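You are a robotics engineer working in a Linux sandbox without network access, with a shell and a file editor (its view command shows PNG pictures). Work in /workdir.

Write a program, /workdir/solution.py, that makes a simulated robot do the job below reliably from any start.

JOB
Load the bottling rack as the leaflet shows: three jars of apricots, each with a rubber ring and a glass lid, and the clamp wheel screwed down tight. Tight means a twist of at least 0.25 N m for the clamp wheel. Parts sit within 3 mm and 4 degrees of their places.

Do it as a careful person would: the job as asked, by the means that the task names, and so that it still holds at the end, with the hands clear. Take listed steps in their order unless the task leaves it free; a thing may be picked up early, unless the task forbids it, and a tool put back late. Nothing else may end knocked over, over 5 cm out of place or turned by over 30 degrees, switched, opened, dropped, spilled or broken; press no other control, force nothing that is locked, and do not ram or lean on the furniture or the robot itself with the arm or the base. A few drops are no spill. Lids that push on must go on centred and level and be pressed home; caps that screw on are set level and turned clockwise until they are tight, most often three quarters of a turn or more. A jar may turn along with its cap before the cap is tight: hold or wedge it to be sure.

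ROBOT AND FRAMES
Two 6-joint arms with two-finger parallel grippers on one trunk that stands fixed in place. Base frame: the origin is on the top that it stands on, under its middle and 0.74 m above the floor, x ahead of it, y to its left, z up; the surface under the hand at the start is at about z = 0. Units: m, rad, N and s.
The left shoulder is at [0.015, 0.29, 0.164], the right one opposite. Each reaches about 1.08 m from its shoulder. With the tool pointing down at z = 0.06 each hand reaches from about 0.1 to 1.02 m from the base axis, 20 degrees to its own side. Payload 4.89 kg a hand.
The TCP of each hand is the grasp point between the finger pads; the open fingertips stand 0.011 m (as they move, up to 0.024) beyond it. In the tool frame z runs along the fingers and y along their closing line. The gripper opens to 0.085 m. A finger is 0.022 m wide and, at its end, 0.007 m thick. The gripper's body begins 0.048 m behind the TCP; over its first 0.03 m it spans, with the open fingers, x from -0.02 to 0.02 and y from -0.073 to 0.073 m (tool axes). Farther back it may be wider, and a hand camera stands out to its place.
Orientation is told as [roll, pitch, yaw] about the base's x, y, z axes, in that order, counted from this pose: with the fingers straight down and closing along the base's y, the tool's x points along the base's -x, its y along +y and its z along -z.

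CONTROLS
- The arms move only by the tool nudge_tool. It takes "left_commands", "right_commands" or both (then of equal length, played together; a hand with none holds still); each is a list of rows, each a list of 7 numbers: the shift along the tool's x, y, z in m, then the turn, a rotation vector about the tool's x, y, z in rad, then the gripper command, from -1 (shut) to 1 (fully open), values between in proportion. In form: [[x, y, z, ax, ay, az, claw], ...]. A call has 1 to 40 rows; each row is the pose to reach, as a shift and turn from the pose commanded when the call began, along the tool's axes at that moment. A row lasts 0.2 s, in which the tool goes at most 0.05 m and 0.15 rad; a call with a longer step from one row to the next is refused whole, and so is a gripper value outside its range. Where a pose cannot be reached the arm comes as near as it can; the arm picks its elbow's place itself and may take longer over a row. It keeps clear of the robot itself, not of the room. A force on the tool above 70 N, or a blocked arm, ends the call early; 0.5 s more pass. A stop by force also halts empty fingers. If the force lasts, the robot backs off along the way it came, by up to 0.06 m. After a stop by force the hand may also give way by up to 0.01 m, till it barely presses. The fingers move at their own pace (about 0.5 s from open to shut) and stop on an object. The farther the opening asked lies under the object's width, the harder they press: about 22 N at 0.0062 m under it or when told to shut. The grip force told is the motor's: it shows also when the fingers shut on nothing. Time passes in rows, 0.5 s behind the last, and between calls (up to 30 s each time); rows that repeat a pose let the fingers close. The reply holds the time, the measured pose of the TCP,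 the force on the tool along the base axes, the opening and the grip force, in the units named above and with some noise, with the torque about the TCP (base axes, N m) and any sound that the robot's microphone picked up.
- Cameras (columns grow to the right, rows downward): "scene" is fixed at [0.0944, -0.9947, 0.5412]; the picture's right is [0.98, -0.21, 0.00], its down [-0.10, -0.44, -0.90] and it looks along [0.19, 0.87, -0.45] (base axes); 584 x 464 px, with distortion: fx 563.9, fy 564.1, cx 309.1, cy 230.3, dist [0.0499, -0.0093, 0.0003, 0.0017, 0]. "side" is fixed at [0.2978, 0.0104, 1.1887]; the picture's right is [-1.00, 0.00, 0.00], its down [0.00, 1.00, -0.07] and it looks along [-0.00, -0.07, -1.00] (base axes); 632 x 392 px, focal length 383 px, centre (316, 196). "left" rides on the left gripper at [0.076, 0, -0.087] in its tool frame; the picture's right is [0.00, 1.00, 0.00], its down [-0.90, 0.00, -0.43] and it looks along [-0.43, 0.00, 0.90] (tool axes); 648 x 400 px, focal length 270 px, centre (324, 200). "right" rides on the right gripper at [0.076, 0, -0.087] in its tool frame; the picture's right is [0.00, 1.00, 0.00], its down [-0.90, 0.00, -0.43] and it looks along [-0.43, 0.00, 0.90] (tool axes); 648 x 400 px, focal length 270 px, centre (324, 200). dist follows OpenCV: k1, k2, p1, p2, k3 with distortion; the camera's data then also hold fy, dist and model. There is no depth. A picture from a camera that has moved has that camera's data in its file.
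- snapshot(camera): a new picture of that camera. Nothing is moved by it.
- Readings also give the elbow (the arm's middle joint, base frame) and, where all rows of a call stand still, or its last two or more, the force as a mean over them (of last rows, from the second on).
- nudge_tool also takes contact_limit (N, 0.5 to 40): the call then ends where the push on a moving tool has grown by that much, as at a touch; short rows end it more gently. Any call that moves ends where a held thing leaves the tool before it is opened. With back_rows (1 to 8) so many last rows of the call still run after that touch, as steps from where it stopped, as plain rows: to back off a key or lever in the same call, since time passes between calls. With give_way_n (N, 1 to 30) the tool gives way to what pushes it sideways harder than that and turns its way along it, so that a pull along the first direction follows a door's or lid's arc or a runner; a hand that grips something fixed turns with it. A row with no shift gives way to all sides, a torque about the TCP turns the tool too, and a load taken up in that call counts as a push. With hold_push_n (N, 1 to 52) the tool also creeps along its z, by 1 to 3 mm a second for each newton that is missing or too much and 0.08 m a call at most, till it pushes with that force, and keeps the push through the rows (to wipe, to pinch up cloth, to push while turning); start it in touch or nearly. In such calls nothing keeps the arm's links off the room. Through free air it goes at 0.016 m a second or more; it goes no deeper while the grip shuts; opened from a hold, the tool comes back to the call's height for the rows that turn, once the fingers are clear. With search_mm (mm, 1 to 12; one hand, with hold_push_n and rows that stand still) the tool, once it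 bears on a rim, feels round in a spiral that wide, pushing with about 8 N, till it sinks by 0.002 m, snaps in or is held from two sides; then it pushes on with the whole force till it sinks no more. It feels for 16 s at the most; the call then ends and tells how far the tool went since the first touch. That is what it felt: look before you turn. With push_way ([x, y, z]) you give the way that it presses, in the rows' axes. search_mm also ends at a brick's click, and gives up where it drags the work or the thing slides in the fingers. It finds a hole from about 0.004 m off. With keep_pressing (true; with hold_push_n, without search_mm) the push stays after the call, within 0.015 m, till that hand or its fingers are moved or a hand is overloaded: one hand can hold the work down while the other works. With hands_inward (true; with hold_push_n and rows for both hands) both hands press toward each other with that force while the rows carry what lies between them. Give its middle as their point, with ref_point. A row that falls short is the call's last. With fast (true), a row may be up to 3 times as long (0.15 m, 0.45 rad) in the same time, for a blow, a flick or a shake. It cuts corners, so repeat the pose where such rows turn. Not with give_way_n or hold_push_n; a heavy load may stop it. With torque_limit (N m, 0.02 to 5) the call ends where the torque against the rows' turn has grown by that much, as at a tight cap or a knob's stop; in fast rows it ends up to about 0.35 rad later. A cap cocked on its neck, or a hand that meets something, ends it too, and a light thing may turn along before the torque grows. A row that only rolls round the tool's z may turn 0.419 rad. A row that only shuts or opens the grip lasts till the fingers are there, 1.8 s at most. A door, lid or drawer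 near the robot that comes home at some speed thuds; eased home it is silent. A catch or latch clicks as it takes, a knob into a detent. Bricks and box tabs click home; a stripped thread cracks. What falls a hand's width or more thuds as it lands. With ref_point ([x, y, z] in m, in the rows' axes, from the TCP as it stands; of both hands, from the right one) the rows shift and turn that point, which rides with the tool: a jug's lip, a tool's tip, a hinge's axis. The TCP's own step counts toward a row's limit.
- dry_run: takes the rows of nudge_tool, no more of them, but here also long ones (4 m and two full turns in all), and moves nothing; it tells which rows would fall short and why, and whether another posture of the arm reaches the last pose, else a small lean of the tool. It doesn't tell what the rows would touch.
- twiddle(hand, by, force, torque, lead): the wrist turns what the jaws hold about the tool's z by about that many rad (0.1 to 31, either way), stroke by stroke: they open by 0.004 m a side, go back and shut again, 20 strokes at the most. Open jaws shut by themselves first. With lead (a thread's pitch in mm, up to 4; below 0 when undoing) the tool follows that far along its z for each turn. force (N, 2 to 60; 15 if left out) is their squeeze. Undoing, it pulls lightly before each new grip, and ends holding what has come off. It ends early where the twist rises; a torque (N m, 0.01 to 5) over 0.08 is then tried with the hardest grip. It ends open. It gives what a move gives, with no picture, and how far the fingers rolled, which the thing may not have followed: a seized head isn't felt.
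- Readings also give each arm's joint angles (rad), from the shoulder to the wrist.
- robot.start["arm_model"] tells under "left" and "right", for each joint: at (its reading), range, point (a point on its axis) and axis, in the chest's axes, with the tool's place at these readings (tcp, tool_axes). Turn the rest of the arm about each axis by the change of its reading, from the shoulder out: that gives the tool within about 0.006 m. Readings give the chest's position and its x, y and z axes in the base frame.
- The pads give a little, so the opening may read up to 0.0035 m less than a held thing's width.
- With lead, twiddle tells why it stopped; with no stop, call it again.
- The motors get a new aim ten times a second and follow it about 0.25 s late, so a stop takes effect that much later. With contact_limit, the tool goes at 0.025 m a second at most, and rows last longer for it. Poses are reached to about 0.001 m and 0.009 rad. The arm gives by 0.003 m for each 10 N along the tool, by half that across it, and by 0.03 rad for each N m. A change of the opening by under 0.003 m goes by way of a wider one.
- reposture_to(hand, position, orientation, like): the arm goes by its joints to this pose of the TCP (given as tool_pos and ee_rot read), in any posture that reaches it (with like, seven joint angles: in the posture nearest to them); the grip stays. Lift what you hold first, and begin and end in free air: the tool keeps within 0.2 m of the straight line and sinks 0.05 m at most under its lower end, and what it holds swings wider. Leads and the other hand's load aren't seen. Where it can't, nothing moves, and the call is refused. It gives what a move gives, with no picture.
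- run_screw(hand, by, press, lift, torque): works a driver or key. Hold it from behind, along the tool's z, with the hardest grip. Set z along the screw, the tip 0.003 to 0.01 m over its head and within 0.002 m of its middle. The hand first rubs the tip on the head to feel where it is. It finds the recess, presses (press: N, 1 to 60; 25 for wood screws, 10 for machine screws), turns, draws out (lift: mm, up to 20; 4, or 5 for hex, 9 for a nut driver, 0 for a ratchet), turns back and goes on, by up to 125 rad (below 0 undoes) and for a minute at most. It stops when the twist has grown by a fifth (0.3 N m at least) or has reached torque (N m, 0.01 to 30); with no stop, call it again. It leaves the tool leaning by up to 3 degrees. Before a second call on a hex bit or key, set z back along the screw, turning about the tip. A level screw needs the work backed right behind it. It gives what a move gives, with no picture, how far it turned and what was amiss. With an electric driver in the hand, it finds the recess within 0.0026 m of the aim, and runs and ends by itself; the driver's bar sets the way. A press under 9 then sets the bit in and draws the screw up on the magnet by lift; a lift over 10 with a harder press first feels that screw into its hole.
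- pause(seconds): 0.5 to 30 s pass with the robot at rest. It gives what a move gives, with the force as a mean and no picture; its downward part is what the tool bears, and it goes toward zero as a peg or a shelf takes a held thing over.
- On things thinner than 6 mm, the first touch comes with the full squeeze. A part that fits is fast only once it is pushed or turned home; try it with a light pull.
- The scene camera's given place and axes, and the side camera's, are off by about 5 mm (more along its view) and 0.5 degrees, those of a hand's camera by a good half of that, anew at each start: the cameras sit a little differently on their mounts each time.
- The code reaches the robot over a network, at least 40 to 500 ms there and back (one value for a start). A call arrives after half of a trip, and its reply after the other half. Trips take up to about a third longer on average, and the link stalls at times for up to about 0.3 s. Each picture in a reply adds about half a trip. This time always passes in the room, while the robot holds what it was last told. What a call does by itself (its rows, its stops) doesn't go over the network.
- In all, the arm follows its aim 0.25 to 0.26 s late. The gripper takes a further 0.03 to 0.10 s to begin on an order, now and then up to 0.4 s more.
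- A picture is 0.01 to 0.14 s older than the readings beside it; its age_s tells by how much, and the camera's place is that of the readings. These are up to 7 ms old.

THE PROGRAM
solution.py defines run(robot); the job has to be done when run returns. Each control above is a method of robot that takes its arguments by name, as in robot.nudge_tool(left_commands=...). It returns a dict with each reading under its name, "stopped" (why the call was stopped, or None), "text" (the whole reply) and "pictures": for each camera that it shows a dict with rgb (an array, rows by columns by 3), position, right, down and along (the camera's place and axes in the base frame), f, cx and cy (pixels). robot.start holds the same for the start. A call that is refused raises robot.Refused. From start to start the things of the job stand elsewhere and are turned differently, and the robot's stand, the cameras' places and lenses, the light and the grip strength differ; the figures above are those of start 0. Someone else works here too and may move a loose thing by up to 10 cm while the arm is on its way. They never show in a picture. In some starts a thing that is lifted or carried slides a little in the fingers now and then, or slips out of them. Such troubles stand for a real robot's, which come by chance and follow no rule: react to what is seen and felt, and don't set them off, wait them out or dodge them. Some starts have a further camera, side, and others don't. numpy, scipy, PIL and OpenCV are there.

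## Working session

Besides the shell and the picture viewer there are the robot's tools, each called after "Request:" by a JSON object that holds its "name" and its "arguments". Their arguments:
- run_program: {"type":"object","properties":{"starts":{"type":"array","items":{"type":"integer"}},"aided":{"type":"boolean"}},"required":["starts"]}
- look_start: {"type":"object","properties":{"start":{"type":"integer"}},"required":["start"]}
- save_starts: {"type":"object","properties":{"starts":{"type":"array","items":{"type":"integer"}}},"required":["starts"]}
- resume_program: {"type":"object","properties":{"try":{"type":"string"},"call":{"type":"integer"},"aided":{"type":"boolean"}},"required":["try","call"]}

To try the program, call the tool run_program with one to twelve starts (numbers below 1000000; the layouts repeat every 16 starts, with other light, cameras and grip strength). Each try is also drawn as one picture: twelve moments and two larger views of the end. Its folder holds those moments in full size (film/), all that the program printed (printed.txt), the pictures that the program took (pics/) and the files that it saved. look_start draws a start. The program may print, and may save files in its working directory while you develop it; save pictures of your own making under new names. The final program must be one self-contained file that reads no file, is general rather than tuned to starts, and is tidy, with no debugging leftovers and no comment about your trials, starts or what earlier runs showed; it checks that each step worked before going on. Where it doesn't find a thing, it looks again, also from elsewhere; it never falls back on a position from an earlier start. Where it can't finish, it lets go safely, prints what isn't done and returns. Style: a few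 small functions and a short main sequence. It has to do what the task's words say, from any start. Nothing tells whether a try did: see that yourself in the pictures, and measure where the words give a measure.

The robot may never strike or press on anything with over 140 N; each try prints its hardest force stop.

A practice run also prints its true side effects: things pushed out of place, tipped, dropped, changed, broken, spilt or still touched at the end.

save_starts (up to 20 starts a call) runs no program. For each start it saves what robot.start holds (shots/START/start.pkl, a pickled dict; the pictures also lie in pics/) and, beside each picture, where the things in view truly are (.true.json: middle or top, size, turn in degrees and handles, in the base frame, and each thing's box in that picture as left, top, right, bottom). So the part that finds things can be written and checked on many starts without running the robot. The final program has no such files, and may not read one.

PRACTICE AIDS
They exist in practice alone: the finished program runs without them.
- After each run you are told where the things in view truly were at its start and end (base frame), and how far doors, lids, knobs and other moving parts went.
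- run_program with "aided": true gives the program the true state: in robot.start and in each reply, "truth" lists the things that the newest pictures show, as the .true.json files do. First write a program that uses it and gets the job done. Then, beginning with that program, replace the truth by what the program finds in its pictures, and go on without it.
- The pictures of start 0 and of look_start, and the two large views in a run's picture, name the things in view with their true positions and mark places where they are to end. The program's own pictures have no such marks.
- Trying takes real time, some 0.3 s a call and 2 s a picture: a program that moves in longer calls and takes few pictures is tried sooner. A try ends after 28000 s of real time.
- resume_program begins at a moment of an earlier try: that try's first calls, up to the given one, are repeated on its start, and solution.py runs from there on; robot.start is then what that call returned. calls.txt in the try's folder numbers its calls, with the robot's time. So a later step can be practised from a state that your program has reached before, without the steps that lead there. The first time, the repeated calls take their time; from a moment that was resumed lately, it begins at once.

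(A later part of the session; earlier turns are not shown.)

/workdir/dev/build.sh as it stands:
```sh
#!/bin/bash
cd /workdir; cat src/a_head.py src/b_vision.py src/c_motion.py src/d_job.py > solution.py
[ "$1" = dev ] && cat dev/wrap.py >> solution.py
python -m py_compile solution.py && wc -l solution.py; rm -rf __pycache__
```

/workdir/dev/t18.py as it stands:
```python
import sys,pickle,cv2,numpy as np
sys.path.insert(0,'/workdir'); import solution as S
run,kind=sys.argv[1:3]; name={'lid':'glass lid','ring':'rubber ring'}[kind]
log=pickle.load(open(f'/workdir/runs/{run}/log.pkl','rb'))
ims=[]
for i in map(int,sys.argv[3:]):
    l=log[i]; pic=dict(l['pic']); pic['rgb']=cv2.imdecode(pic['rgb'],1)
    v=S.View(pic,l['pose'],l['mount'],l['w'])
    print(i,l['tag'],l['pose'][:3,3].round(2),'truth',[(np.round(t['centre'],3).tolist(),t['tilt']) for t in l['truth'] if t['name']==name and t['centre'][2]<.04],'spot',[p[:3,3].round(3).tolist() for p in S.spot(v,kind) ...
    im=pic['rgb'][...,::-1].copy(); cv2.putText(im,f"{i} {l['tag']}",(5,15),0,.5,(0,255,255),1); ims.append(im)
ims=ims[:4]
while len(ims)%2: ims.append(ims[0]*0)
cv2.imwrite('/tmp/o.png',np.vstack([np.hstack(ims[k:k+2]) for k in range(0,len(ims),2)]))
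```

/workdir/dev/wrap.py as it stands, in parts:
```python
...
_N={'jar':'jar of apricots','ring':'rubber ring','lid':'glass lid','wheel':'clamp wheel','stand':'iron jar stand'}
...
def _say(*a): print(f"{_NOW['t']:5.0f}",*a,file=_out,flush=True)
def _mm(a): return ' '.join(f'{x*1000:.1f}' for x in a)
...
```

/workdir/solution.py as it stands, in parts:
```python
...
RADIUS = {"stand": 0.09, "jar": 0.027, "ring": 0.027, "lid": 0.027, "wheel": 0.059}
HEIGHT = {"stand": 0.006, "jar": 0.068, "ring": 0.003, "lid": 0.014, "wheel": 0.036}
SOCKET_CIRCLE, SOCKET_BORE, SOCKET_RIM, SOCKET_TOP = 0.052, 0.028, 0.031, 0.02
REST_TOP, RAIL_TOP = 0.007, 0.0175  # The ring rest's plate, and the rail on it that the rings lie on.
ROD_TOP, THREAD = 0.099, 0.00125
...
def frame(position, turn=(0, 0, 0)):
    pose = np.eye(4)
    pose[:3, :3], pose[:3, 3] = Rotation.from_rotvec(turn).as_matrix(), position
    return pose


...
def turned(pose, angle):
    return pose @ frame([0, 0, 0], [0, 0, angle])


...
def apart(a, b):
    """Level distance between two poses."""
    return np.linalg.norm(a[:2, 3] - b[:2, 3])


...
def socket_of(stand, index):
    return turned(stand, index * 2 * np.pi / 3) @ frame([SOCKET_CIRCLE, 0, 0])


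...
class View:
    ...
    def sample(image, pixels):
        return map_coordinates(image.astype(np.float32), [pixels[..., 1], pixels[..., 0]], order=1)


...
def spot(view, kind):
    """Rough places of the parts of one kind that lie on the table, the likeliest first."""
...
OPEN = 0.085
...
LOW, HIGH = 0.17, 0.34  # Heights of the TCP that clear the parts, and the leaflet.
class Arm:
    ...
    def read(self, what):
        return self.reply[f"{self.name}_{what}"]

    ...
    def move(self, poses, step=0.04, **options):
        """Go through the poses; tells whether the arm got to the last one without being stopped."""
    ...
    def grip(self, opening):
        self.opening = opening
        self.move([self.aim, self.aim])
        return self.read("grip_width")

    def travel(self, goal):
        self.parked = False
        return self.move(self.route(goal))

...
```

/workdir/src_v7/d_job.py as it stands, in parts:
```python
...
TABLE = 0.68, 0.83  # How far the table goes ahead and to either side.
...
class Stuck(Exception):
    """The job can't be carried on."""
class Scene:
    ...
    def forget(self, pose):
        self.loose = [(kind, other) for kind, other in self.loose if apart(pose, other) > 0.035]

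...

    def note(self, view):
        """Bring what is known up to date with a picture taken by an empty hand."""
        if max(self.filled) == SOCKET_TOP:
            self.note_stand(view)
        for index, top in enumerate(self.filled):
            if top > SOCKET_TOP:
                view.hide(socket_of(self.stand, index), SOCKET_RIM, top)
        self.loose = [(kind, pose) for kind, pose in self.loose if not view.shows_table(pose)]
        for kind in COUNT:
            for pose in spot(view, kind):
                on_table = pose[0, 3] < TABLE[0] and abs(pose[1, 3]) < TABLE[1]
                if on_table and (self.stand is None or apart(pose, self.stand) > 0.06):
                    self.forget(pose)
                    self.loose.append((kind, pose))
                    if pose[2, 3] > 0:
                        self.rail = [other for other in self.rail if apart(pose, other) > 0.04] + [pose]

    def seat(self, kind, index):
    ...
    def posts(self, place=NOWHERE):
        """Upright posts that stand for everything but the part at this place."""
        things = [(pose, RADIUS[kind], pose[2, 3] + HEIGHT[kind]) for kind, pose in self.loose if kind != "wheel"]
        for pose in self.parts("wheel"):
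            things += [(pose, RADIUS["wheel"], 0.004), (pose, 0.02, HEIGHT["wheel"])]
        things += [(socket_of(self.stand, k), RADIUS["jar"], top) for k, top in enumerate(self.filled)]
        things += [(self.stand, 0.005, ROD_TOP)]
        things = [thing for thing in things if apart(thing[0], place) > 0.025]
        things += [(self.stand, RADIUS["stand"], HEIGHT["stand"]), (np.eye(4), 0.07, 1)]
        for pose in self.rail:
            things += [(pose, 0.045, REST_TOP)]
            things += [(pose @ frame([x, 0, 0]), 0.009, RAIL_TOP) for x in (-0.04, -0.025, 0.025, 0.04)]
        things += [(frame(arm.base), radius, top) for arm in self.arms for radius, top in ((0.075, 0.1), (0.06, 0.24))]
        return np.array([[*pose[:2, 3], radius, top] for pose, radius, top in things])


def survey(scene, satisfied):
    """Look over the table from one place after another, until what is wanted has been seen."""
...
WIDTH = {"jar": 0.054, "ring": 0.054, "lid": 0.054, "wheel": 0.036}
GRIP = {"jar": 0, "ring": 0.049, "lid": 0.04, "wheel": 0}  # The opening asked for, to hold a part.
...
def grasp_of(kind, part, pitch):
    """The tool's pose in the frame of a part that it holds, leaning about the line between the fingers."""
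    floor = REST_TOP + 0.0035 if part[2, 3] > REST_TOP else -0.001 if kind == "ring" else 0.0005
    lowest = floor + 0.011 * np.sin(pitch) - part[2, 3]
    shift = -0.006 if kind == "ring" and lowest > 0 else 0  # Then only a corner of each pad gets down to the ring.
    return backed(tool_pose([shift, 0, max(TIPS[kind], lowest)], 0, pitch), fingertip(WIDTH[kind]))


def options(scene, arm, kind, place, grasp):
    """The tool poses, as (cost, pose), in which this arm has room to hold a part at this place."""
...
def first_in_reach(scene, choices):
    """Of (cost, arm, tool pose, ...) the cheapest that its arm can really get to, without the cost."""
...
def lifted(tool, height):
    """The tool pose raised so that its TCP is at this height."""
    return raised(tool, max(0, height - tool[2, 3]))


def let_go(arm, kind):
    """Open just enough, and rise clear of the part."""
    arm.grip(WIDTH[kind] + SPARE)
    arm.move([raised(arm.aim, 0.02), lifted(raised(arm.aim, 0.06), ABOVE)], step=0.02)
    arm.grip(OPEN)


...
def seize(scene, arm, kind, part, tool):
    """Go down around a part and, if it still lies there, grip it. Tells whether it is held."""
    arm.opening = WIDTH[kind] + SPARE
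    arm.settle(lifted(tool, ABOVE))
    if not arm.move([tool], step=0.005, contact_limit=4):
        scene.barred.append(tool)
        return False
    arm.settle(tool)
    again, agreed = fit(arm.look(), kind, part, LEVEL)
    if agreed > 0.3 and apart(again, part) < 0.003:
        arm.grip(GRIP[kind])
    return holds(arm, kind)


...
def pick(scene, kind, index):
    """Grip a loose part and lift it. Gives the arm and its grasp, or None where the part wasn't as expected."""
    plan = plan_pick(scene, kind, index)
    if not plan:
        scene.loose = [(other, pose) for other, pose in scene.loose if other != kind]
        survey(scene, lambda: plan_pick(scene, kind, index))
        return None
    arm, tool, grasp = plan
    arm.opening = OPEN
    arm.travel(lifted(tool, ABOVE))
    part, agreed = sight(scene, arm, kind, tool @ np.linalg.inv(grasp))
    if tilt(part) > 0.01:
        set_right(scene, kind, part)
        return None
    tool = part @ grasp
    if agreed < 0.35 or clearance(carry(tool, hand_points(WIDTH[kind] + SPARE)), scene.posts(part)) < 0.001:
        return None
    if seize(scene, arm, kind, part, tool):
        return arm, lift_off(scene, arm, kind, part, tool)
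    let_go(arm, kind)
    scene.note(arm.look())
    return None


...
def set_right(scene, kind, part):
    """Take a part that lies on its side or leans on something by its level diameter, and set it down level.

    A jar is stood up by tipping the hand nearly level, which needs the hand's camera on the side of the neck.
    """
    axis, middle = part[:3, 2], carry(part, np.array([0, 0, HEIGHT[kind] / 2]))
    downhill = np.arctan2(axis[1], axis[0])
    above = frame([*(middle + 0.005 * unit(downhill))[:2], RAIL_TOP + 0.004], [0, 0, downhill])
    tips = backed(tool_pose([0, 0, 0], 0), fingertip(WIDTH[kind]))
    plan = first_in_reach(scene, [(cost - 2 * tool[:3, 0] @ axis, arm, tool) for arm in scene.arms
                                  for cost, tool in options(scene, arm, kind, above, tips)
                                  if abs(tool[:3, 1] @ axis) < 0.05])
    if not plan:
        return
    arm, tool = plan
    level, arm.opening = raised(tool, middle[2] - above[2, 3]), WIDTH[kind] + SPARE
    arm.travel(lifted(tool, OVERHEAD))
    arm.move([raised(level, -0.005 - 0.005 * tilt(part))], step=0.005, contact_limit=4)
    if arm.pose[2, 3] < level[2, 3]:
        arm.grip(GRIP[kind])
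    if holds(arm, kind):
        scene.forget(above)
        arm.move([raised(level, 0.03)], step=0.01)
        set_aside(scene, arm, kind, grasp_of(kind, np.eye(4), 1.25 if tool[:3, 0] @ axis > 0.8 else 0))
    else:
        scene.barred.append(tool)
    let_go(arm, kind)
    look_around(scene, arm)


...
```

View /tmp/o.png

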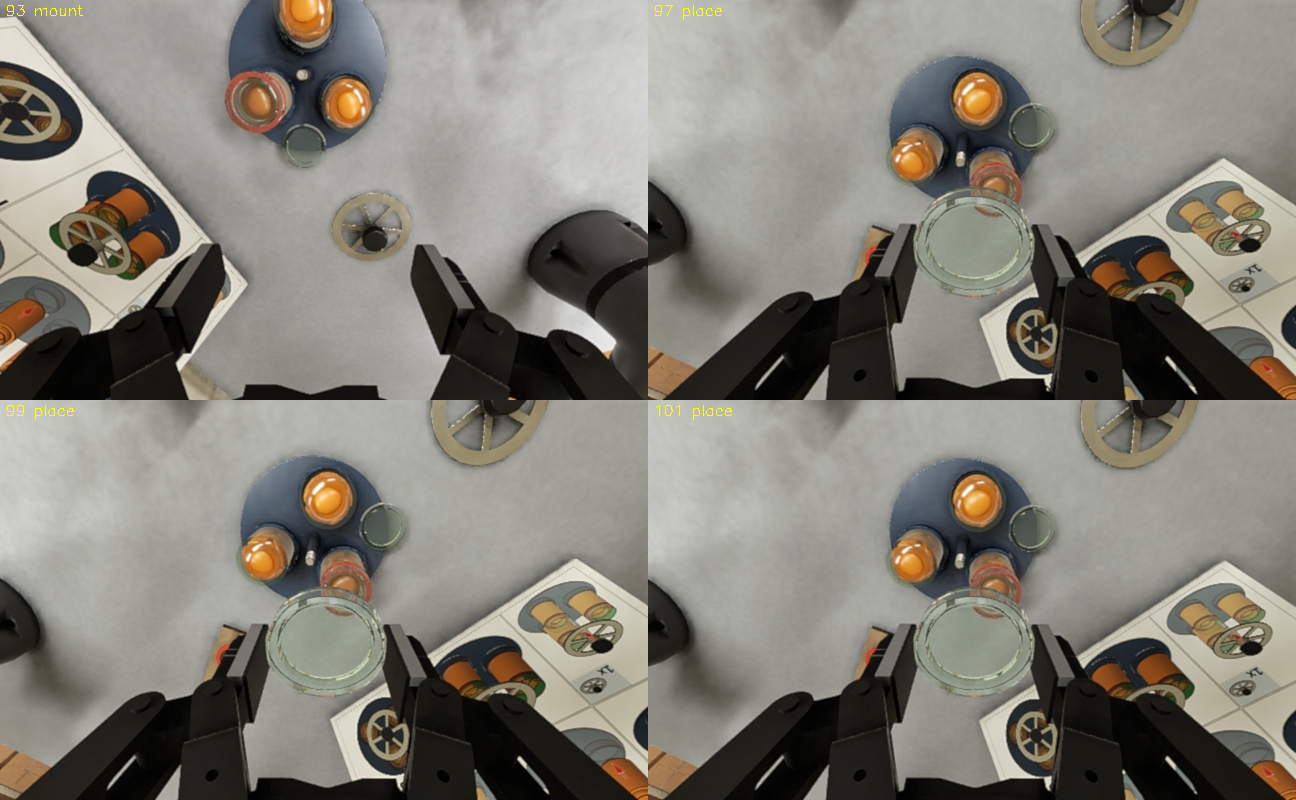

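```bash
cd /workdir && python - <<'E'
p='src/d_job.py'; s=open(p).read()
def rep(a,b):
    global s
    assert s.count(a)==1,(s.count(a),a); s=s.replace(a,b)
rep('''            for pose in spot(view, kind):
                on_table = pose[0, 3] < TABLE[0] and abs(pose[1, 3]) < TABLE[1]
                if on_table and (self.stand is None or apart(pose, self.stand) > 0.06):
                    self.forget(pose)
                    self.loose.append((kind, pose))
                    if pose[2, 3] > 0:
                        self.rail = [other for other in self.rail if apart(pose, other) > 0.04] + [pose]
''','''            for pose in spot(view, kind):
                self.note_part(kind, pose)
''')
rep('''    def note(self, view):
''','''    def note_part(self, kind, pose):
        """Keep a part that was spotted on the table, on the ring rest or on the edge of the stand's plate."""
        from_rod = np.inf if self.stand is None else apart(pose, self.stand)
        if from_rod < 0.06 or pose[0, 3] > TABLE[0] or abs(pose[1, 3]) > TABLE[1]:
            return
        if from_rod < RADIUS["stand"] + 0.012:
            pose = frame([*pose[:2, 3], HEIGHT["stand"]])
        elif pose[2, 3] > 0:
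            self.rail = [other for other in self.rail if apart(pose, other) > 0.04] + [pose]
        self.forget(pose)
        self.loose.append((kind, pose))

    def note(self, view):
''')
rep('''        things += [(socket_of(self.stand, k), RADIUS["jar"], top) for k, top in enumerate(self.filled)]
        things += [(self.stand, 0.005, ROD_TOP)]
        things = [thing for thing in things if apart(thing[0], place) > 0.025]
        things += [(self.stand, RADIUS["stand"], HEIGHT["stand"]), (np.eye(4), 0.07, 1)]
''','''        for k, top in enumerate(self.filled):
            things += [(socket_of(self.stand, k), *size) for size in ((SOCKET_RIM, SOCKET_TOP), (RADIUS["jar"], top))]
        things += [(self.stand, 0.005, ROD_TOP)]
        things = [thing for thing in things if apart(thing[0], place) > 0.025] + [(np.eye(4), 0.07, 1)]
        if place[2, 3] < HEIGHT["stand"] / 2:
            things += [(self.stand, RADIUS["stand"], HEIGHT["stand"])]
''')
rep('''    floor = REST_TOP + 0.0035 if part[2, 3] > REST_TOP else -0.001 if kind == "ring" else 0.0005
    lowest = floor + 0.011 * np.sin(pitch) - part[2, 3]
''','''    floor = REST_TOP + 0.0035 - part[2, 3] if part[2, 3] > REST_TOP else -0.001 if kind == "ring" else 0.0005
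    lowest = floor + 0.011 * np.sin(pitch)
''')
rep('''def let_go(arm, kind):
''','''def close_on(arm, kind):
    """Grip a part, closing by small steps: the fingertips swing forward, and may meet what it lies on."""
    for spare in (0.012, 0.008, 0.004, 0):
        arm.grip(WIDTH[kind] + spare)
    arm.grip(GRIP[kind])


def let_go(arm, kind):
''')
rep('''apart(again, part) < 0.003:
        arm.grip(GRIP[kind])
''','''apart(again, part) < 0.003:
        close_on(arm, kind)
''')
rep('''    if arm.pose[2, 3] < level[2, 3]:
        arm.grip(GRIP[kind])
''','''    if arm.pose[2, 3] < level[2, 3]:
        close_on(arm, kind)
''')
rep('''        survey(scene, lambda: plan_pick(scene, kind, index))
        return None
''','''        if not any(survey(scene, lambda: plan_pick(scene, kind, index)) for _ in range(2)):
            raise Stuck(f"no {kind} is to be seen where a hand can get at it")
        return None
''')
open(p,'w').write(s)
E
cat > dev/plate.py <<'E'


# ======== plate test: lets each ring and lid go once over the plate's edge, between two jars
import random
_DONE=set(); _place=place; _RNG=random.Random()
def place(scene,arm,kind,index,grasp):
    if kind not in('ring','lid') or (kind,index) in _DONE: return _place(scene,arm,kind,index,grasp)
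    _DONE.add((kind,index)); _RNG.seed(int(arm.robot.start['pictures']['left']['rgb'].sum())*31+len(kind)*7+index)
    d=_RNG.uniform(.064,.112); side=_RNG.uniform(-.15,.15)*(d>.075); plan=None
    for h in (.009,.02,.04,.06,.09):
        for k in _RNG.sample(range(3),3):
            at=turned(scene.stand,(k+.5)*2*np.pi/3+side)@frame([d,0,h])
            plan=plan or first_in_reach(scene,[(c,arm,t) for c,t in options(scene,arm,kind,at,grasp)])
    if not plan: return _place(scene,arm,kind,index,grasp)
    arm.travel(lifted(plan[1],LOW)); arm.move([plan[1]],step=.005,contact_limit=4)
    at=(arm.pose@np.linalg.inv(grasp))[:3,3]
    arm.grip(.06); arm.move([lifted(arm.aim,.2)],step=.02); arm.grip(OPEN)
    T=[t for t in arm.robot.snapshot(camera=arm.name)['truth'] if t['name']==_N[kind] and t['centre'][2]<.06]
    t=min(T,key=lambda t:np.linalg.norm(np.array(t['centre'][:2])-at[:2]),default=None)
    _say('DROP',kind,index,'at',_mm(at),'->',t and (_mm(t['centre']),'tilt',t['tilt'],'from stand',round(1000*np.hypot(*(np.array(t['centre'][:2])-scene.stand[:2,3])))))
    scene.only=at
    return None
_plan_pick=plan_pick
def plan_pick(scene,kind,index):
    """Go for the dropped part first, while others are still about."""
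    near=[p for p in scene.parts(kind) if apart(p,scene.stand)<.14]
    if not near or kind not in('ring','lid'): return _plan_pick(scene,kind,index)
    parts=scene.parts; scene.parts=lambda k: near if k==kind else parts(k)
    try: r=_plan_pick(scene,kind,index)
    finally: del scene.parts
    if not r: _say('NO PLAN for',_mm(near[0][:3,3]),round(1000*apart(near[0],scene.stand)))
    return r or _plan_pick(scene,kind,index)
_load=load
def load(scene,kind,index):
    try: _load(scene,kind,index); _say('RESULT',kind,index,'ok')
    except Stuck as e: _say('RESULT',kind,index,'STUCK',e); raise
E
dev/build.sh dev && cat dev/plate.py >> solution.py && python -m py_compile solution.py; rm -rf __pycache__
```

```text
1138 solution.py
```

Request:
{"name": "run_program", "arguments": {"starts": [100,101,102,103,104,116], "aided": true}}

```text
start 100: the program ran to its end; ended at 778 s after 379 calls; force stops 0; side effects: none; picture: runs/032_start100/film.png
truly, at the start (base frame, m): iron jar stand middle [0.216, 0.086, 0.05], turned -74.0 degrees; jar of apricots middle [0.348, -0.183, 0.034], turned -96.0 degrees; rubber ring middle [0.221, -0.176, 0.019], turned -91.0 degrees; glass lid middle [0.126, -0.249, 0.007], turned 101.0 degrees; jar of apricots middle [0.128, 0.278, 0.034], turned 119.0 degrees; rubber ring middle [0.219, -0.261, 0.019], turned -91.0 degrees; glass lid middle [0.377, 0.023, 0.007], turned 6.0 degrees; jar of apricots middle [0.263, 0.346, 0.034], turned 126.0 degrees; rubber ring middle [0.218, -0.346, 0.019], turned -91.0 degrees; glass lid middle [0.348, -0.466, 0.007], turned 35.0 degrees; clamp wheel middle [0.522, 0.26, 0.018], turned 55.0 degrees; leaflet middle [0.572, -0.063, 0.133], turned -97.0 degrees
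truly, at the end (base frame, m): iron jar stand middle [0.216, 0.086, 0.05], turned -74.0 degrees; jar of apricots middle [0.266, 0.1, 0.04], turned -81.0 degrees; rubber ring middle [0.267, 0.038, 0.008], turned -93.0 degrees; glass lid middle [0.126, -0.249, 0.007], turned 101.0 degrees; jar of apricots middle [0.179, 0.122, 0.04], turned 165.0 degrees; rubber ring middle [0.266, 0.1, 0.068], turned -31.0 degrees; glass lid middle [0.377, 0.023, 0.007], turned 6.0 degrees; jar of apricots middle [0.203, 0.035, 0.04], turned -23.0 degrees; rubber ring middle [0.179, 0.122, 0.068], turned -51.0 degrees; glass lid middle [0.348, -0.466, 0.007], turned 35.0 degrees; clamp wheel middle [0.522, 0.26, 0.018], turned 55.0 degrees
Stopped: no ring is to be seen where a hand can get at it. Not done: ring 3, lid 1, lid 2, lid 3, wheel 1, tightening the wheel.

start 101: the program ran to its end; ended at 1270 s after 684 calls; force stops 0; side effects: none; picture: runs/032_start101/film.png
truly, at the start (base frame, m): iron jar stand middle [0.305, 0.0, 0.05], turned -90.0 degrees; jar of apricots middle [0.187, 0.299, 0.034], turned -69.0 degrees; rubber ring middle [0.352, -0.206, 0.019], turned -68.0 degrees; glass lid middle [0.437, 0.051, 0.007], turned -89.0 degrees; jar of apricots middle [0.141, -0.002, 0.034], turned -83.0 degrees; rubber ring middle [0.384, -0.285, 0.019], turned -68.0 degrees; glass lid middle [0.205, -0.135, 0.007], turned 2.0 degrees; jar of apricots middle [0.475, 0.234, 0.034], turned 15.0 degrees; rubber ring middle [0.416, -0.364, 0.019], turned -68.0 degrees; glass lid middle [0.094, -0.232, 0.007], turned 58.0 degrees; clamp wheel middle [0.326, 0.227, 0.018], turned -95.0 degrees; leaflet middle [0.644, 0.014, 0.133], turned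 -90.0 degrees; ring rest middle [0.384, -0.285, 0.009], turned -68.0 degrees
truly, at the end (base frame, m): iron jar stand middle [0.304, 0.002, 0.05], turned -90.0 degrees; jar of apricots middle [0.355, 0.001, 0.04], turned -129.0 degrees; rubber ring middle [0.277, -0.045, 0.067], turned 44.0 degrees; glass lid middle [0.355, 0.002, 0.076], turned -82.0 degrees; jar of apricots middle [0.277, -0.044, 0.04], turned -8.0 degrees; rubber ring middle [0.356, 0.001, 0.067], turned -19.0 degrees; glass lid middle [0.278, 0.047, 0.076], turned -12.0 degrees; jar of apricots middle [0.278, 0.046, 0.04], turned 75.0 degrees; rubber ring middle [0.278, 0.047, 0.067], turned -15.0 degrees; glass lid middle [0.277, -0.045, 0.076], turned 30.0 degrees; clamp wheel middle [0.304, 0.002, 0.101], turned -145.0 degrees; leaflet middle [0.644, 0.014, 0.133], turned -90.0 degrees; ring rest middle [0.384, -0.285, 0.009], turned -68.0 degrees
The rack is loaded, and the wheel is tight at 0.53 N m.

start 102: the program ran to its end; ended at 709 s after 377 calls; force stops 0; side effects: none; picture: runs/032_start102/film.png
truly, at the start (base frame, m): iron jar stand middle [0.279, -0.01, 0.05], turned -24.0 degrees; jar of apricots middle [0.342, 0.379, 0.034], turned 32.0 degrees; rubber ring middle [0.206, -0.199, 0.019], turned -71.0 degrees; glass lid middle [0.404, -0.185, 0.007], turned -5.0 degrees; jar of apricots middle [0.129, 0.173, 0.034], turned -149.0 degrees; rubber ring middle [0.234, -0.279, 0.019], turned -71.0 degrees; glass lid middle [0.359, -0.296, 0.007], turned -168.0 degrees; jar of apricots middle [0.157, 0.27, 0.034], turned 7.0 degrees; rubber ring middle [0.263, -0.359, 0.019], turned -71.0 degrees; glass lid middle [0.518, -0.281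, 0.007], turned 4.0 degrees; clamp wheel middle [0.388, 0.2, 0.018], turned 86.0 degrees; leaflet middle [0.623, 0.056, 0.133], turned -81.0 degrees
truly, at the end (base frame, m): iron jar stand middle [0.279, -0.01, 0.05], turned -24.0 degrees; jar of apricots middle [0.228, -0.017, 0.04], turned 144.0 degrees; rubber ring middle [0.253, -0.07, 0.008], turned -53.0 degrees; glass lid middle [0.404, -0.185, 0.007], turned -5.0 degrees; jar of apricots middle [0.311, -0.051, 0.04], turned 97.0 degrees; rubber ring middle [0.312, -0.051, 0.068], turned -65.0 degrees; glass lid middle [0.359, -0.296, 0.007], turned -168.0 degrees; jar of apricots middle [0.301, 0.037, 0.04], turned -16.0 degrees; rubber ring middle [0.3, 0.036, 0.068], turned -123.0 degrees; glass lid middle [0.518, -0.281, 0.007], turned 4.0 degrees; clamp wheel middle [0.388, 0.2, 0.018], turned 86.0 degrees
Stopped: no ring is to be seen where a hand can get at it. Not done: ring 3, lid 1, lid 2, lid 3, wheel 1, tightening the wheel.

start 103: the program ran to its end; ended at 1869 s after 943 calls; force stops 0; side effects: none; picture: runs/032_start103/film.png
truly, at the start (base frame, m): iron jar stand middle [0.291, -0.034, 0.05], turned -87.0 degrees; jar of apricots middle [0.255, 0.155, 0.034], turned 64.0 degrees; rubber ring middle [0.261, -0.215, 0.019], turned -86.0 degrees; glass lid middle [0.457, -0.036, 0.007], turned 24.0 degrees; jar of apricots middle [0.386, 0.351, 0.034], turned -90.0 degrees; rubber ring middle [0.268, -0.3, 0.019], turned -86.0 degrees; glass lid middle [0.459, -0.225, 0.007], turned 175.0 degrees; jar of apricots middle [0.237, 0.237, 0.034], turned 92.0 degrees; rubber ring middle [0.274, -0.385, 0.019], turned -86.0 degrees; glass lid middle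 [0.178, -0.427, 0.007], turned -84.0 degrees; clamp wheel middle [0.437, 0.174, 0.018], turned 171.0 degrees; leaflet middle [0.647, 0.051, 0.133], turned -94.0 degrees; ring rest middle [0.268, -0.3, 0.009], turned -86.0 degrees
truly, at the end (base frame, m): iron jar stand middle [0.291, -0.034, 0.05], turned -87.0 degrees; jar of apricots middle [0.344, -0.033, 0.04], turned 3.0 degrees; rubber ring middle [0.344, -0.033, 0.068], turned -123.0 degrees; glass lid middle [0.244, 0.151, 0.007], turned -109.0 degrees; jar of apricots middle [0.268, -0.079, 0.04], turned 104.0 degrees; rubber ring middle [0.262, 0.011, 0.068], turned -57.0 degrees; glass lid middle [0.459, -0.225, 0.007], turned 175.0 degrees; jar of apricots middle [0.263, 0.01, 0.04], turned 136.0 degrees; rubber ring middle [0.268, -0.08, 0.068], turned -117.0 degrees; glass lid middle [0.178, -0.427, 0.007], turned -84.0 degrees; clamp wheel middle [0.437, 0.174, 0.018], turned 171.0 degrees
Stopped: no lid could be fetched and seated. Not done: lid 1, lid 2, lid 3, wheel 1, tightening the wheel.

start 104: the program ran to its end; ended at 1242 s after 642 calls; force stops 0; side effects: none; picture: runs/032_start104/film.png
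truly, at the start (base frame, m): iron jar stand middle [0.302, 0.041, 0.05], turned -91.0 degrees; jar of apricots middle [0.446, -0.055, 0.034], turned -103.0 degrees; rubber ring middle [0.314, -0.119, 0.019], turned -102.0 degrees; glass lid middle [0.303, -0.426, 0.007], turned -127.0 degrees; jar of apricots middle [0.15, 0.098, 0.034], turned -84.0 degrees; rubber ring middle [0.297, -0.202, 0.019], turned -102.0 degrees; glass lid middle [0.464, -0.201, 0.007], turned -80.0 degrees; jar of apricots middle [0.412, 0.429, 0.034], turned -117.0 degrees; rubber ring middle [0.28, -0.285, 0.019], turned -102.0 degrees; glass lid middle [0.061, -0.239, 0.007], turned -94.0 degrees; clamp wheel middle [0.357, 0.272, 0.018], turned 136.0 degrees; leaflet middle [0.626, 0.155, 0.133], turned -97.0 degrees; ring rest middle [0.297, -0.202, 0.009], turned -102.0 degrees
truly, at the end (base frame, m): iron jar stand middle [0.301, 0.042, 0.05], turned -91.0 degrees; jar of apricots middle [0.353, 0.041, 0.04], turned -119.0 degrees; rubber ring middle [0.353, 0.041, 0.067], turned -51.0 degrees; glass lid middle [0.275, -0.001, 0.076], turned -36.0 degrees; jar of apricots middle [0.275, 0.087, 0.04], turned -55.0 degrees; rubber ring middle [0.275, 0.087, 0.067], turned 70.0 degrees; glass lid middle [0.275, 0.087, 0.076], turned -105.0 degrees; jar of apricots middle [0.274, -0.002, 0.04], turned 120.0 degrees; rubber ring middle [0.275, -0.002, 0.067], turned -110.0 degrees; glass lid middle [0.352, 0.041, 0.076], turned -35.0 degrees; clamp wheel middle [0.301, 0.042, 0.101], turned 85.0 degrees; ring rest middle [0.297, -0.202, 0.009], turned -102.0 degrees; leaflet middle [0.626, 0.155, 0.133], turned -97.0 degrees
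The rack is loaded, and the wheel is tight at 0.53 N m.

start 116: the program ran to its end; ended at 1261 s after 621 calls; force stops 0; side effects: none; picture: runs/032_start116/film.png
truly, at the start (base frame, m): iron jar stand middle [0.216, 0.086, 0.05], turned -74.0 degrees; jar of apricots middle [0.348, -0.183, 0.034], turned -96.0 degrees; rubber ring middle [0.221, -0.176, 0.019], turned -91.0 degrees; glass lid middle [0.126, -0.249, 0.007], turned 101.0 degrees; jar of apricots middle [0.128, 0.278, 0.034], turned 119.0 degrees; rubber ring middle [0.219, -0.261, 0.019], turned -91.0 degrees; glass lid middle [0.377, 0.023, 0.007], turned 6.0 degrees; jar of apricots middle [0.263, 0.346, 0.034], turned 126.0 degrees; rubber ring middle [0.218, -0.346, 0.019], turned -91.0 degrees; glass lid middle [0.348, -0.466, 0.007], turned 35.0 degrees; clamp wheel middle [0.522, 0.26, 0.018], turned 55.0 degrees; leaflet middle [0.572, -0.063, 0.133], turned -97.0 degrees
truly, at the end (base frame, m): iron jar stand middle [0.217, 0.086, 0.05], turned -74.0 degrees; jar of apricots middle [0.265, 0.1, 0.04], turned -80.0 degrees; rubber ring middle [0.265, 0.1, 0.068], turned -106.0 degrees; glass lid middle [0.125, 0.059, 0.022], turned -3.0 degrees; jar of apricots middle [0.179, 0.121, 0.04], turned 165.0 degrees; rubber ring middle [0.179, 0.122, 0.068], turned -59.0 degrees; glass lid middle [0.265, 0.101, 0.076], turned -8.0 degrees; jar of apricots middle [0.205, 0.035, 0.04], turned -23.0 degrees; rubber ring middle [0.205, 0.036, 0.068], turned 165.0 degrees; glass lid middle [0.149, 0.066, 0.013], turned -97.0 degrees; clamp wheel middle [0.522, 0.26, 0.018], turned 55.0 degrees
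Stopped: no lid is to be seen where a hand can get at it. Not done: lid 2, lid 3, wheel 1, tightening the wheel.
```

```bash
cd /workdir; for d in runs/032_*; do echo "== $d"; grep -E "DROP|RESULT (ring|lid)|NO PLAN|pick FAILED|FALLEN|set_right|lower False" $d/trace.txt | cut -c1-130 | awk '{k=$0; sub(/^ *[0-9]+ /,"",k); if(k!=p) print; p=k}' | head -28; done
```

```text
== runs/032_start100
  306 DROP ring 0 at 268.9 36.2 19.8 -> ('267.0 38.0 8.0', 'tilt', 0, 'from stand', 70)
  312 NO PLAN for 268.8 38.9 6.0 70
  405 RESULT ring 0 ok
  405 NO PLAN for 268.8 38.9 6.0 70
  447 DROP ring 1 at 224.0 162.1 60.9 -> ('219.0 164.0 8.0', 'tilt', 0, 'from stand', 78)
  594 RESULT ring 1 ok
  594 NO PLAN for 266.9 36.7 6.0 70
  599 NO PLAN for 264.7 37.4 6.0 68
  630 NO PLAN for 264.7 41.7 6.0 65
  635 NO PLAN for 266.1 40.7 6.0 66
  648 NO PLAN for 265.8 47.2 6.0 62
  692 NO PLAN for 264.6 37.5 6.0 68
  722 NO PLAN for 264.7 41.5 6.0 65
  728 NO PLAN for 268.1 40.7 6.0 68
  740 NO PLAN for 265.9 47.2 6.0 62
  773 RESULT ring 2 STUCK no ring is to be seen where a hand can get at it
== runs/032_start101
  174 fit_loose FALLEN q 0.49 tilt 76 axis [ 0.8  -0.55]
  174 first_in_reach set_right of 1: right [0.43 1.4  0.04 1.46 0.  ] at 134.1 4.0 41.7
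  183   move set_right right at 134.4 4.7 19.8 off 0.3 0.7 10.8 F [-0.2, 0.3, -0.6] Tz 0.04 w 0.0707 the force on the tool changed
  196 set_right done
  196 pick FAILED
  288 DROP ring 0 at 216.3 13.1 9.7 -> ('216.0 13.0 7.0', 'tilt', 11, 'from stand', 90)
  296 fit_loose FALLEN q 1.00 tilt 12 axis [-0.21  0.01]
  296 first_in_reach set_right of 4: right [ 0.46  1.24  0.04 -0.98  0.  ] at 210.7 13.0 41.7
  313   move set_right right at 210.5 13.5 55.1 off -0.2 0.5 -3.3 F [0.4, 0.2, 0.4] Tz 0.0 w 0.0528  
  332 set_right done
  332 pick FAILED
  363 NO PLAN for 387.7 61.4 0.0 103
  416 RESULT ring 0 ok
  416 NO PLAN for 387.7 61.4 0.0 103
  455 DROP ring 1 at 340.7 62.3 19.8 -> ('340.0 62.0 10.0', 'tilt', 4, 'from stand', 71)
  464 fit_loose FALLEN q 0.90 tilt 10 axis [-0.18 -0.02]
  464 first_in_reach set_right of 0: NONE
  464 set_right done
  464 pick FAILED
  464 NO PLAN for 335.7 63.6 6.0 70
  472 pick FAILED
  476 fit_loose FALLEN q 0.90 tilt 8 axis [-0.14 -0.02]
  476 first_in_reach set_right of 3: right [ 0.58  0.98  0.04 -0.34  0.  ] at 381.9 58.5 41.7
  509 set_right done
  509 pick FAILED
  509 NO PLAN for 383.5 67.3 0.0 103
  566 RESULT ring 1 ok
  566 NO PLAN for 385.9 66.4 0.0 105
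== runs/032_start102
  298 DROP ring 0 at 252.6 -70.6 89.3 -> ('253.0 -70.0 8.0', 'tilt', 0, 'from stand', 65)
  304 NO PLAN for 254.1 -71.3 6.0 66
  362 RESULT ring 0 ok
  362 NO PLAN for 254.1 -71.3 6.0 66
  404 DROP ring 1 at 236.7 -97.3 9.3 -> ('237.0 -97.0 8.0', 'tilt', 13, 'from stand', 96)
  436 fit_loose FALLEN q 0.93 tilt 28 axis [-0.25 -0.39]
  436 first_in_reach set_right of 3: right [0.36 1.07 0.04 0.3  0.  ] at 233.6 -101.3 41.7
  472 set_right done
  472 pick FAILED
  536 RESULT ring 1 ok
  540 NO PLAN for 250.1 -68.8 6.0 66
  545 NO PLAN for 253.7 -67.6 6.0 63
  570 NO PLAN for 250.2 -75.1 6.0 71
  575 NO PLAN for 255.8 -74.1 6.0 68
  606 NO PLAN for 251.1 -64.7 6.0 61
  628 NO PLAN for 250.1 -68.9 6.0 66
  633 NO PLAN for 253.7 -69.8 6.0 65
  657 NO PLAN for 250.3 -75.1 6.0 71
  662 NO PLAN for 255.7 -74.3 6.0 68
  693 NO PLAN for 251.1 -64.6 6.0 61
  704 RESULT ring 2 STUCK no ring is to be seen where a hand can get at it
== runs/032_start103
  267 DROP ring 0 at 322.2 28.0 39.5 -> ('317.0 30.0 8.0', 'tilt', 0, 'from stand', 69)
  374 RESULT ring 0 ok
  438 DROP ring 1 at 343.3 64.5 8.9 -> ('342.0 62.0 5.0', 'tilt', 7, 'from stand', 108)
  447 fit_loose FALLEN q 1.00 tilt 10 axis [0.08 0.15]
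  447 first_in_reach set_right of 9: left [ 0.45 -0.89  0.04 -1.21  0.  ] at 345.0 66.0 41.7
  482 set_right done
  482 pick FAILED
  536 RESULT ring 1 ok
  573 DROP ring 2 at 327.8 45.7 9.5 -> ('329.0 46.0 7.0', 'tilt', 12, 'from stand', 88)
  582 fit_loose FALLEN q 1.00 tilt 11 axis [0.11 0.14]
  582 first_in_reach set_right of 6: left [ 0.46 -0.94  0.04 -1.33  0.  ] at 332.1 50.0 41.7
  617 set_right done
  617 pick FAILED
  672 RESULT ring 2 ok
  710 DROP lid 0 at 216.9 -37.0 9.0 -> ('216.0 -37.0 13.0', 'tilt', 0, 'from stand', 75)
  800 lower False 1.6 1.9 8.0
  828 lower False -0.2 -3.0 5.2
  856 lower False 0.7 -2.3 5.1
  888 lower False -0.9 -2.5 5.1
  954 lower False 2.9 -0.4 5.2
  984 lower False 1.1 -3.0 5.4
 1012 lower False 0.2 -2.9 5.5
 1040 lower False -0.6 -2.9 4.4
 1107 lower False -0.7 -3.1 5.5
 1135 lower False -0.5 -2.8 5.2
 1163 lower False 0.5 -2.3 5.2
 1193 lower False 2.9 -0.8 4.6
 1292 lower False 3.5 -1.7 5.3
== runs/032_start104
  302 DROP ring 0 at 343.5 112.3 9.9 -> ('344.0 113.0 8.0', 'tilt', 0, 'from stand', 84)
  374 RESULT ring 0 ok
  412 DROP ring 1 at 361.6 120.6 8.6 -> ('361.0 120.0 6.0', 'tilt', 9, 'from stand', 99)
  421 fit_loose FALLEN q 1.00 tilt 9 axis [0.09 0.13]
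  421 first_in_reach set_right of 9: left [ 0.42 -0.77  0.04 -1.71  0.  ] at 364.0 124.5 41.7
  458 set_right done
  458 pick FAILED
  521 RESULT ring 1 ok
  565 DROP ring 2 at 353.2 138.1 8.2 -> ('353.0 138.0 5.0', 'tilt', 7, 'from stand', 110)
  574 fit_loose FALLEN q 1.00 tilt 17 axis [0.15 0.25]
  574 first_in_reach set_right of 3: left [ 0.41 -0.75  0.04 -1.7   0.  ] at 355.8 142.1 41.7
  613 set_right done
  613 pick FAILED
  673 RESULT ring 2 ok
  714 DROP lid 0 at 343.1 113.0 9.6 -> ('343.0 113.0 13.0', 'tilt', 0, 'from stand', 83)
  771 RESULT lid 0 ok
  810 DROP lid 1 at 352.6 103.1 8.7 -> ('353.0 103.0 13.0', 'tilt', 0, 'from stand', 80)
  866 RESULT lid 1 ok
  921 DROP lid 2 at 349.7 127.7 8.1 -> ('350.0 129.0 11.0', 'tilt', 9, 'from stand', 100)
 1014 RESULT lid 2 ok
== runs/032_start116
  331 DROP ring 0 at 281.4 33.3 10.2 -> ('281.0 33.0 8.0', 'tilt', 0, 'from stand', 84)
  401 RESULT ring 0 ok
  470 DROP ring 1 at 229.7 169.1 9.5 -> ('230.0 169.0 8.0', 'tilt', 0, 'from stand', 84)
  547 RESULT ring 1 ok
  590 DROP ring 2 at 293.7 31.1 11.1 -> ('294.0 31.0 6.0', 'tilt', 10, 'from stand', 95)
  660 pick FAILED
  725 fit_loose FALLEN q 0.91 tilt 33 axis [ 0.39 -0.38]
  739 first_in_reach set_right of 3: right [0.54 1.08 0.04 1.53 0.  ] at 311.7 55.7 41.7
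  758   move set_right right at 312.3 55.0 21.8 off 0.6 -0.7 6.1 F [0.2, 0.9, 1.3] Tz 0.01 w 0.0709 the force on the tool changed 
  768   move set_right right at 312.5 56.2 50.3 off 0.8 0.5 -3.3 F [-0.4, -0.2, -0.3] Tz -0.03 w 0.0526  
  791 set_right done
  791 pick FAILED
  866 RESULT ring 2 ok
  921 DROP lid 0 at 149.6 66.7 41.2 -> ('149.0 66.0 13.0', 'tilt', 0, 'from stand', 70)
  928 NO PLAN for 148.0 66.0 6.0 71
  991 RESULT lid 0 ok
  991 NO PLAN for 148.0 66.0 6.0 71
 1067 DROP lid 1 at 131.8 61.0 20.1 -> ('125.0 59.0 22.0', 'tilt', 38, 'from stand', 95)
 1074 NO PLAN for 148.0 66.0 6.0 71
 1089 NO PLAN for 134.0 62.0 6.0 86
 1257 RESULT lid 1 STUCK no lid is to be seen where a hand can get at it
```

```bash
cd /workdir && grep -A32 "DROP lid 0" runs/032_start103/trace.txt | cut -c1-175; echo; grep -B12 -A14 "FALLEN q 0.49" runs/032_start101/trace.txt | cut -c1-175
```

```text
  710 DROP lid 0 at 216.9 -37.0 9.0 -> ('216.0 -37.0 13.0', 'tilt', 0, 'from stand', 75)
  716 plan_pick left [ 0.47 -1.34  0.03 -2.09  0.2 ] at 214.0 -36.0 28.8
  725   [48] fit_loose lid q 0.57 at 216.1 -37.6 6.0 d -2.1 -0.4 0.0 tilt 0.0 | err 0.1 -0.6 0.0 ttilt 0
  732   [49] seize lid q 0.54 at 217.4 -37.5 6.0 d -1.3 -0.2 0.0 tilt 0.0 | err 1.4 -0.5 0.0 ttilt 0
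  741 pick held -1.0 -0.0 23.2 w 0.0542
  746   move travel left at 337.8 -32.6 171.0 off -56.9 25.0 28.1 F [-0.2, 0.0, -0.2] Tz 0.0 w 0.0404 the held thing left the tool; the comman 
  747 place FAILED
  752 plan_pick left [ 0.44 -0.94  0.03 -1.2   0.  ] at 320.0 64.0 29.2
  757   [51] fit_loose lid q 0.92 at 320.1 60.5 6.0 d 1.5 0.5 0.0 tilt 0.0 | err 0.1 -0.5 2.0 ttilt 170
  766   [52] seize lid q 0.62 at 319.8 59.4 6.0 d 1.1 -0.0 0.0 tilt 0.0 | err -0.2 -1.6 2.0 ttilt 170
  774 pick held -0.1 0.0 23.0 w 0.0539
  779 fit_held [53] q 0.64 d -0.0 0.0 1.2 tilt 0.4
  779   [53] find_seat stand q 0.46 at 291.1 -34.2 0.0 d 0.3 -0.8 0.0 tilt 0.0 | err 0.1 -0.2 -0.0 ttilt 0
  779   [53] find_seat ring q 0.73 at 343.3 -32.7 66.0 d 0.4 -1.7 0.0 tilt 0.0 | err -0.7 0.3 -0.5 ttilt 0
  783   move lower left at 343.2 -33.2 101.3 off 0.1 -0.5 22.5 F [-0.2, -0.2, -0.8] Tz -0.02 w 0.0539 the force on the tool changed by as much 
  800   move lower left at 344.7 -30.8 98.8 off 1.5 2.4 -2.5 F [-1.9, 0.5, 6.8] Tz 0.06 w 0.0539  ['the left tool went since the first touch: [0.0013, 0.0023, -0.0006]']
  800 lower False 1.6 1.9 8.0
  802   move place left at 344.9 -30.3 115.1 off 0.3 0.7 -4.0 F [0.3, 0.0, -0.1] Tz 0.02 w 0.0539  
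  806 fit_held [55] q 0.64 d 0.0 -0.0 -7.9 tilt 0.1
  806   [55] find_seat stand q 0.46 at 291.1 -34.7 0.0 d 0.1 -0.9 0.0 tilt 0.0 | err 0.1 -0.7 -0.0 ttilt 0
  806   [55] find_seat ring q 0.72 at 343.3 -33.2 66.0 d 0.3 -1.8 0.0 tilt 0.0 | err 0.3 -0.2 -0.5 ttilt 0
  811   move lower left at 343.3 -33.1 104.4 off 0.2 0.0 17.8 F [-0.3, 0.1, -0.2] Tz 0.02 w 0.052 the force on the tool changed by as much 
  828   move lower left at 342.9 -36.1 103.8 off -0.4 -3.0 -0.6 F [2.2, 2.2, 5.8] Tz 0.01 w 0.052  ['the left tool went since the first touch: [-0.0007, -0.003, -0.0004]']
  828 lower False -0.2 -3.0 5.2
  830   move place left at 342.1 -34.9 120.3 off -0.8 0.9 -3.6 F [0.0, 0.6, -0.6] Tz 0.0 w 0.052  
  834 fit_held [57] q 0.76 d 0.0 0.0 0.1 tilt 0.0
  834   [57] find_seat stand q 0.44 at 291.3 -34.4 0.0 d 0.4 -0.1 0.0 tilt 0.0 | err 0.3 -0.4 -0.0 ttilt 0
  834   [57] find_seat ring q 0.73 at 343.7 -32.9 66.0 d 0.6 -1.5 0.0 tilt 0.0 | err -0.3 0.1 -0.5 ttilt 0
  839   move lower left at 344.0 -32.2 104.1 off 0.4 0.6 17.5 F [0.1, -0.7, 0.4] Tz 0.0 w 0.052 the force on the tool changed by as much 
  856   move lower left at 344.3 -35.1 103.7 off 0.3 -2.9 -0.4 F [1.3, 0.9, 6.2] Tz 0.04 w 0.052  ['the left tool went since the first touch: [0.0004, -0.0027, 0.0]']
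  856 lower False 0.7 -2.3 5.1
  858   move place left at 342.6 -34.3 120.1 off -1.7 0.5 -3.6 F [0.5, 0.6, -0.3] Tz 0.0 w 0.052  
  862 fit_held [59] q 0.73 d 0.0 0.0 0.1 tilt 0.1

  140   [14] seize jar q 0.74 at 474.7 234.1 0.0 d -0.4 -0.2 0.0 tilt 0.0 | err -0.3 0.1 0.0 ttilt 0
  148 pick held -0.1 0.0 46.4 w 0.0535
  152 fit_held [15] q 0.58 d 0.0 0.0 3.0 tilt 0.3
  152   [15] find_seat stand q 0.70 at 305.0 0.1 0.0 d -0.1 0.1 0.0 tilt 0.0 | err 0.0 0.1 0.0 ttilt 0
  159   move lower right at 279.3 45.4 52.6 off 0.1 0.5 15.2 F [-0.4, 0.6, -0.7] Tz 0.0 w 0.0535 the force on the tool changed by as much 
  159 lower True 0.1 0.5 3.2
  169   move feel_top right at 278.7 44.8 87.3 off -0.3 -0.3 7.6 F [-0.5, 0.6, 1.0] Tz 0.0 w 0.0464 the force on the tool changed by as much 
  171 feel_top -0.4
  171 RESULT jar 1 ok
  171 == jar 2
  171 plan_pick right [0.44 1.37 0.05 1.56 0.  ] at 147.8 9.0 46.2
  174   [16] fit_loose jar q 0.12 at 147.1 6.6 0.0 d -0.6 2.5 0.0 tilt 0.0 | err 6.1 8.6 0.0 ttilt 0
  174 fit_loose FALLEN q 0.49 tilt 76 axis [ 0.8  -0.55]
  174 first_in_reach set_right of 1: right [0.43 1.4  0.04 1.46 0.  ] at 134.1 4.0 41.7
  183   move set_right right at 134.4 4.7 19.8 off 0.3 0.7 10.8 F [-0.2, 0.3, -0.6] Tz 0.04 w 0.0707 the force on the tool changed by as much 
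  196 set_right done
  196 pick FAILED
  196 plan_pick right [0.43 1.38 0.05 2.08 0.  ] at 141.4 0.1 46.2
  200   [18] fit_loose jar q 0.50 at 142.7 -0.7 0.0 d -1.3 0.8 0.0 tilt 0.0 | err 0.7 0.3 0.0 ttilt 0
  209   [19] seize jar q 0.96 at 141.8 -0.5 0.0 d 0.9 -0.1 0.0 tilt 0.0 | err -0.2 0.5 0.0 ttilt 0
  218 pick held 0.1 0.0 46.4 w 0.0538
  229 fit_held [20] q 0.33 d -0.0 0.0 0.5 tilt 0.3
  229   [20] find_seat stand q 0.61 at 304.7 0.5 0.0 d -0.4 0.3 0.0 tilt 0.0 | err -0.3 0.5 -0.0 ttilt 0
  236   move lower right at 279.4 -45.3 52.6 off 0.1 -0.5 12.7 F [-0.1, 0.0, -1.2] Tz 0.03 w 0.0538 the force on the tool changed by as much 
  236 lower True 0.1 -0.5 0.7
  247   move feel_top right at 279.0 -44.7 87.7 off -0.1 0.2 8.0 F [-0.6, -0.2, 1.4] Tz 0.05 w 0.0466 the force on the tool changed by as much 
  248 feel_top 0.0
```

```bash
cd /workdir && cp solution.py /tmp/plate_solution.py && dev/build.sh && sed -i "s/'ring':'rubber ring'}/'ring':'rubber ring','jar':'jar of apricots'}/" dev/t18.py && python dev/t18.py 032_start101 jar 16 17 18 19; grep -H "FALLEN" runs/02[2-9]*/trace.txt runs/03*/trace.txt | sed 's#runs/##; s#/trace.txt##' | awk '$8>45' | cut -c1-100; rm -rf __pycache__
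```

```text
1069 solution.py
16 sight [0.15 0.01 0.13] truth [([0.141, -0.002, 0.034], 0)] spot [[0.285, 0.051, 0.0]]
17 look_around [0.13 0.01 0.25] truth [([0.142, -0.001, 0.034], 0)] spot [[0.285, 0.049, 0.0], [0.141, 0.0, 0.0]]
18 sight [ 0.14 -0.    0.13] truth [([0.142, -0.001, 0.034], 0)] spot []
19 seize [ 0.14 -0.    0.05] truth [([0.142, -0.001, 0.034], 0)] spot [[0.137, -0.001, 0.0]]
032_start101:  174 fit_loose FALLEN q 0.49 tilt 76 axis [ 0.8  -0.55]
```

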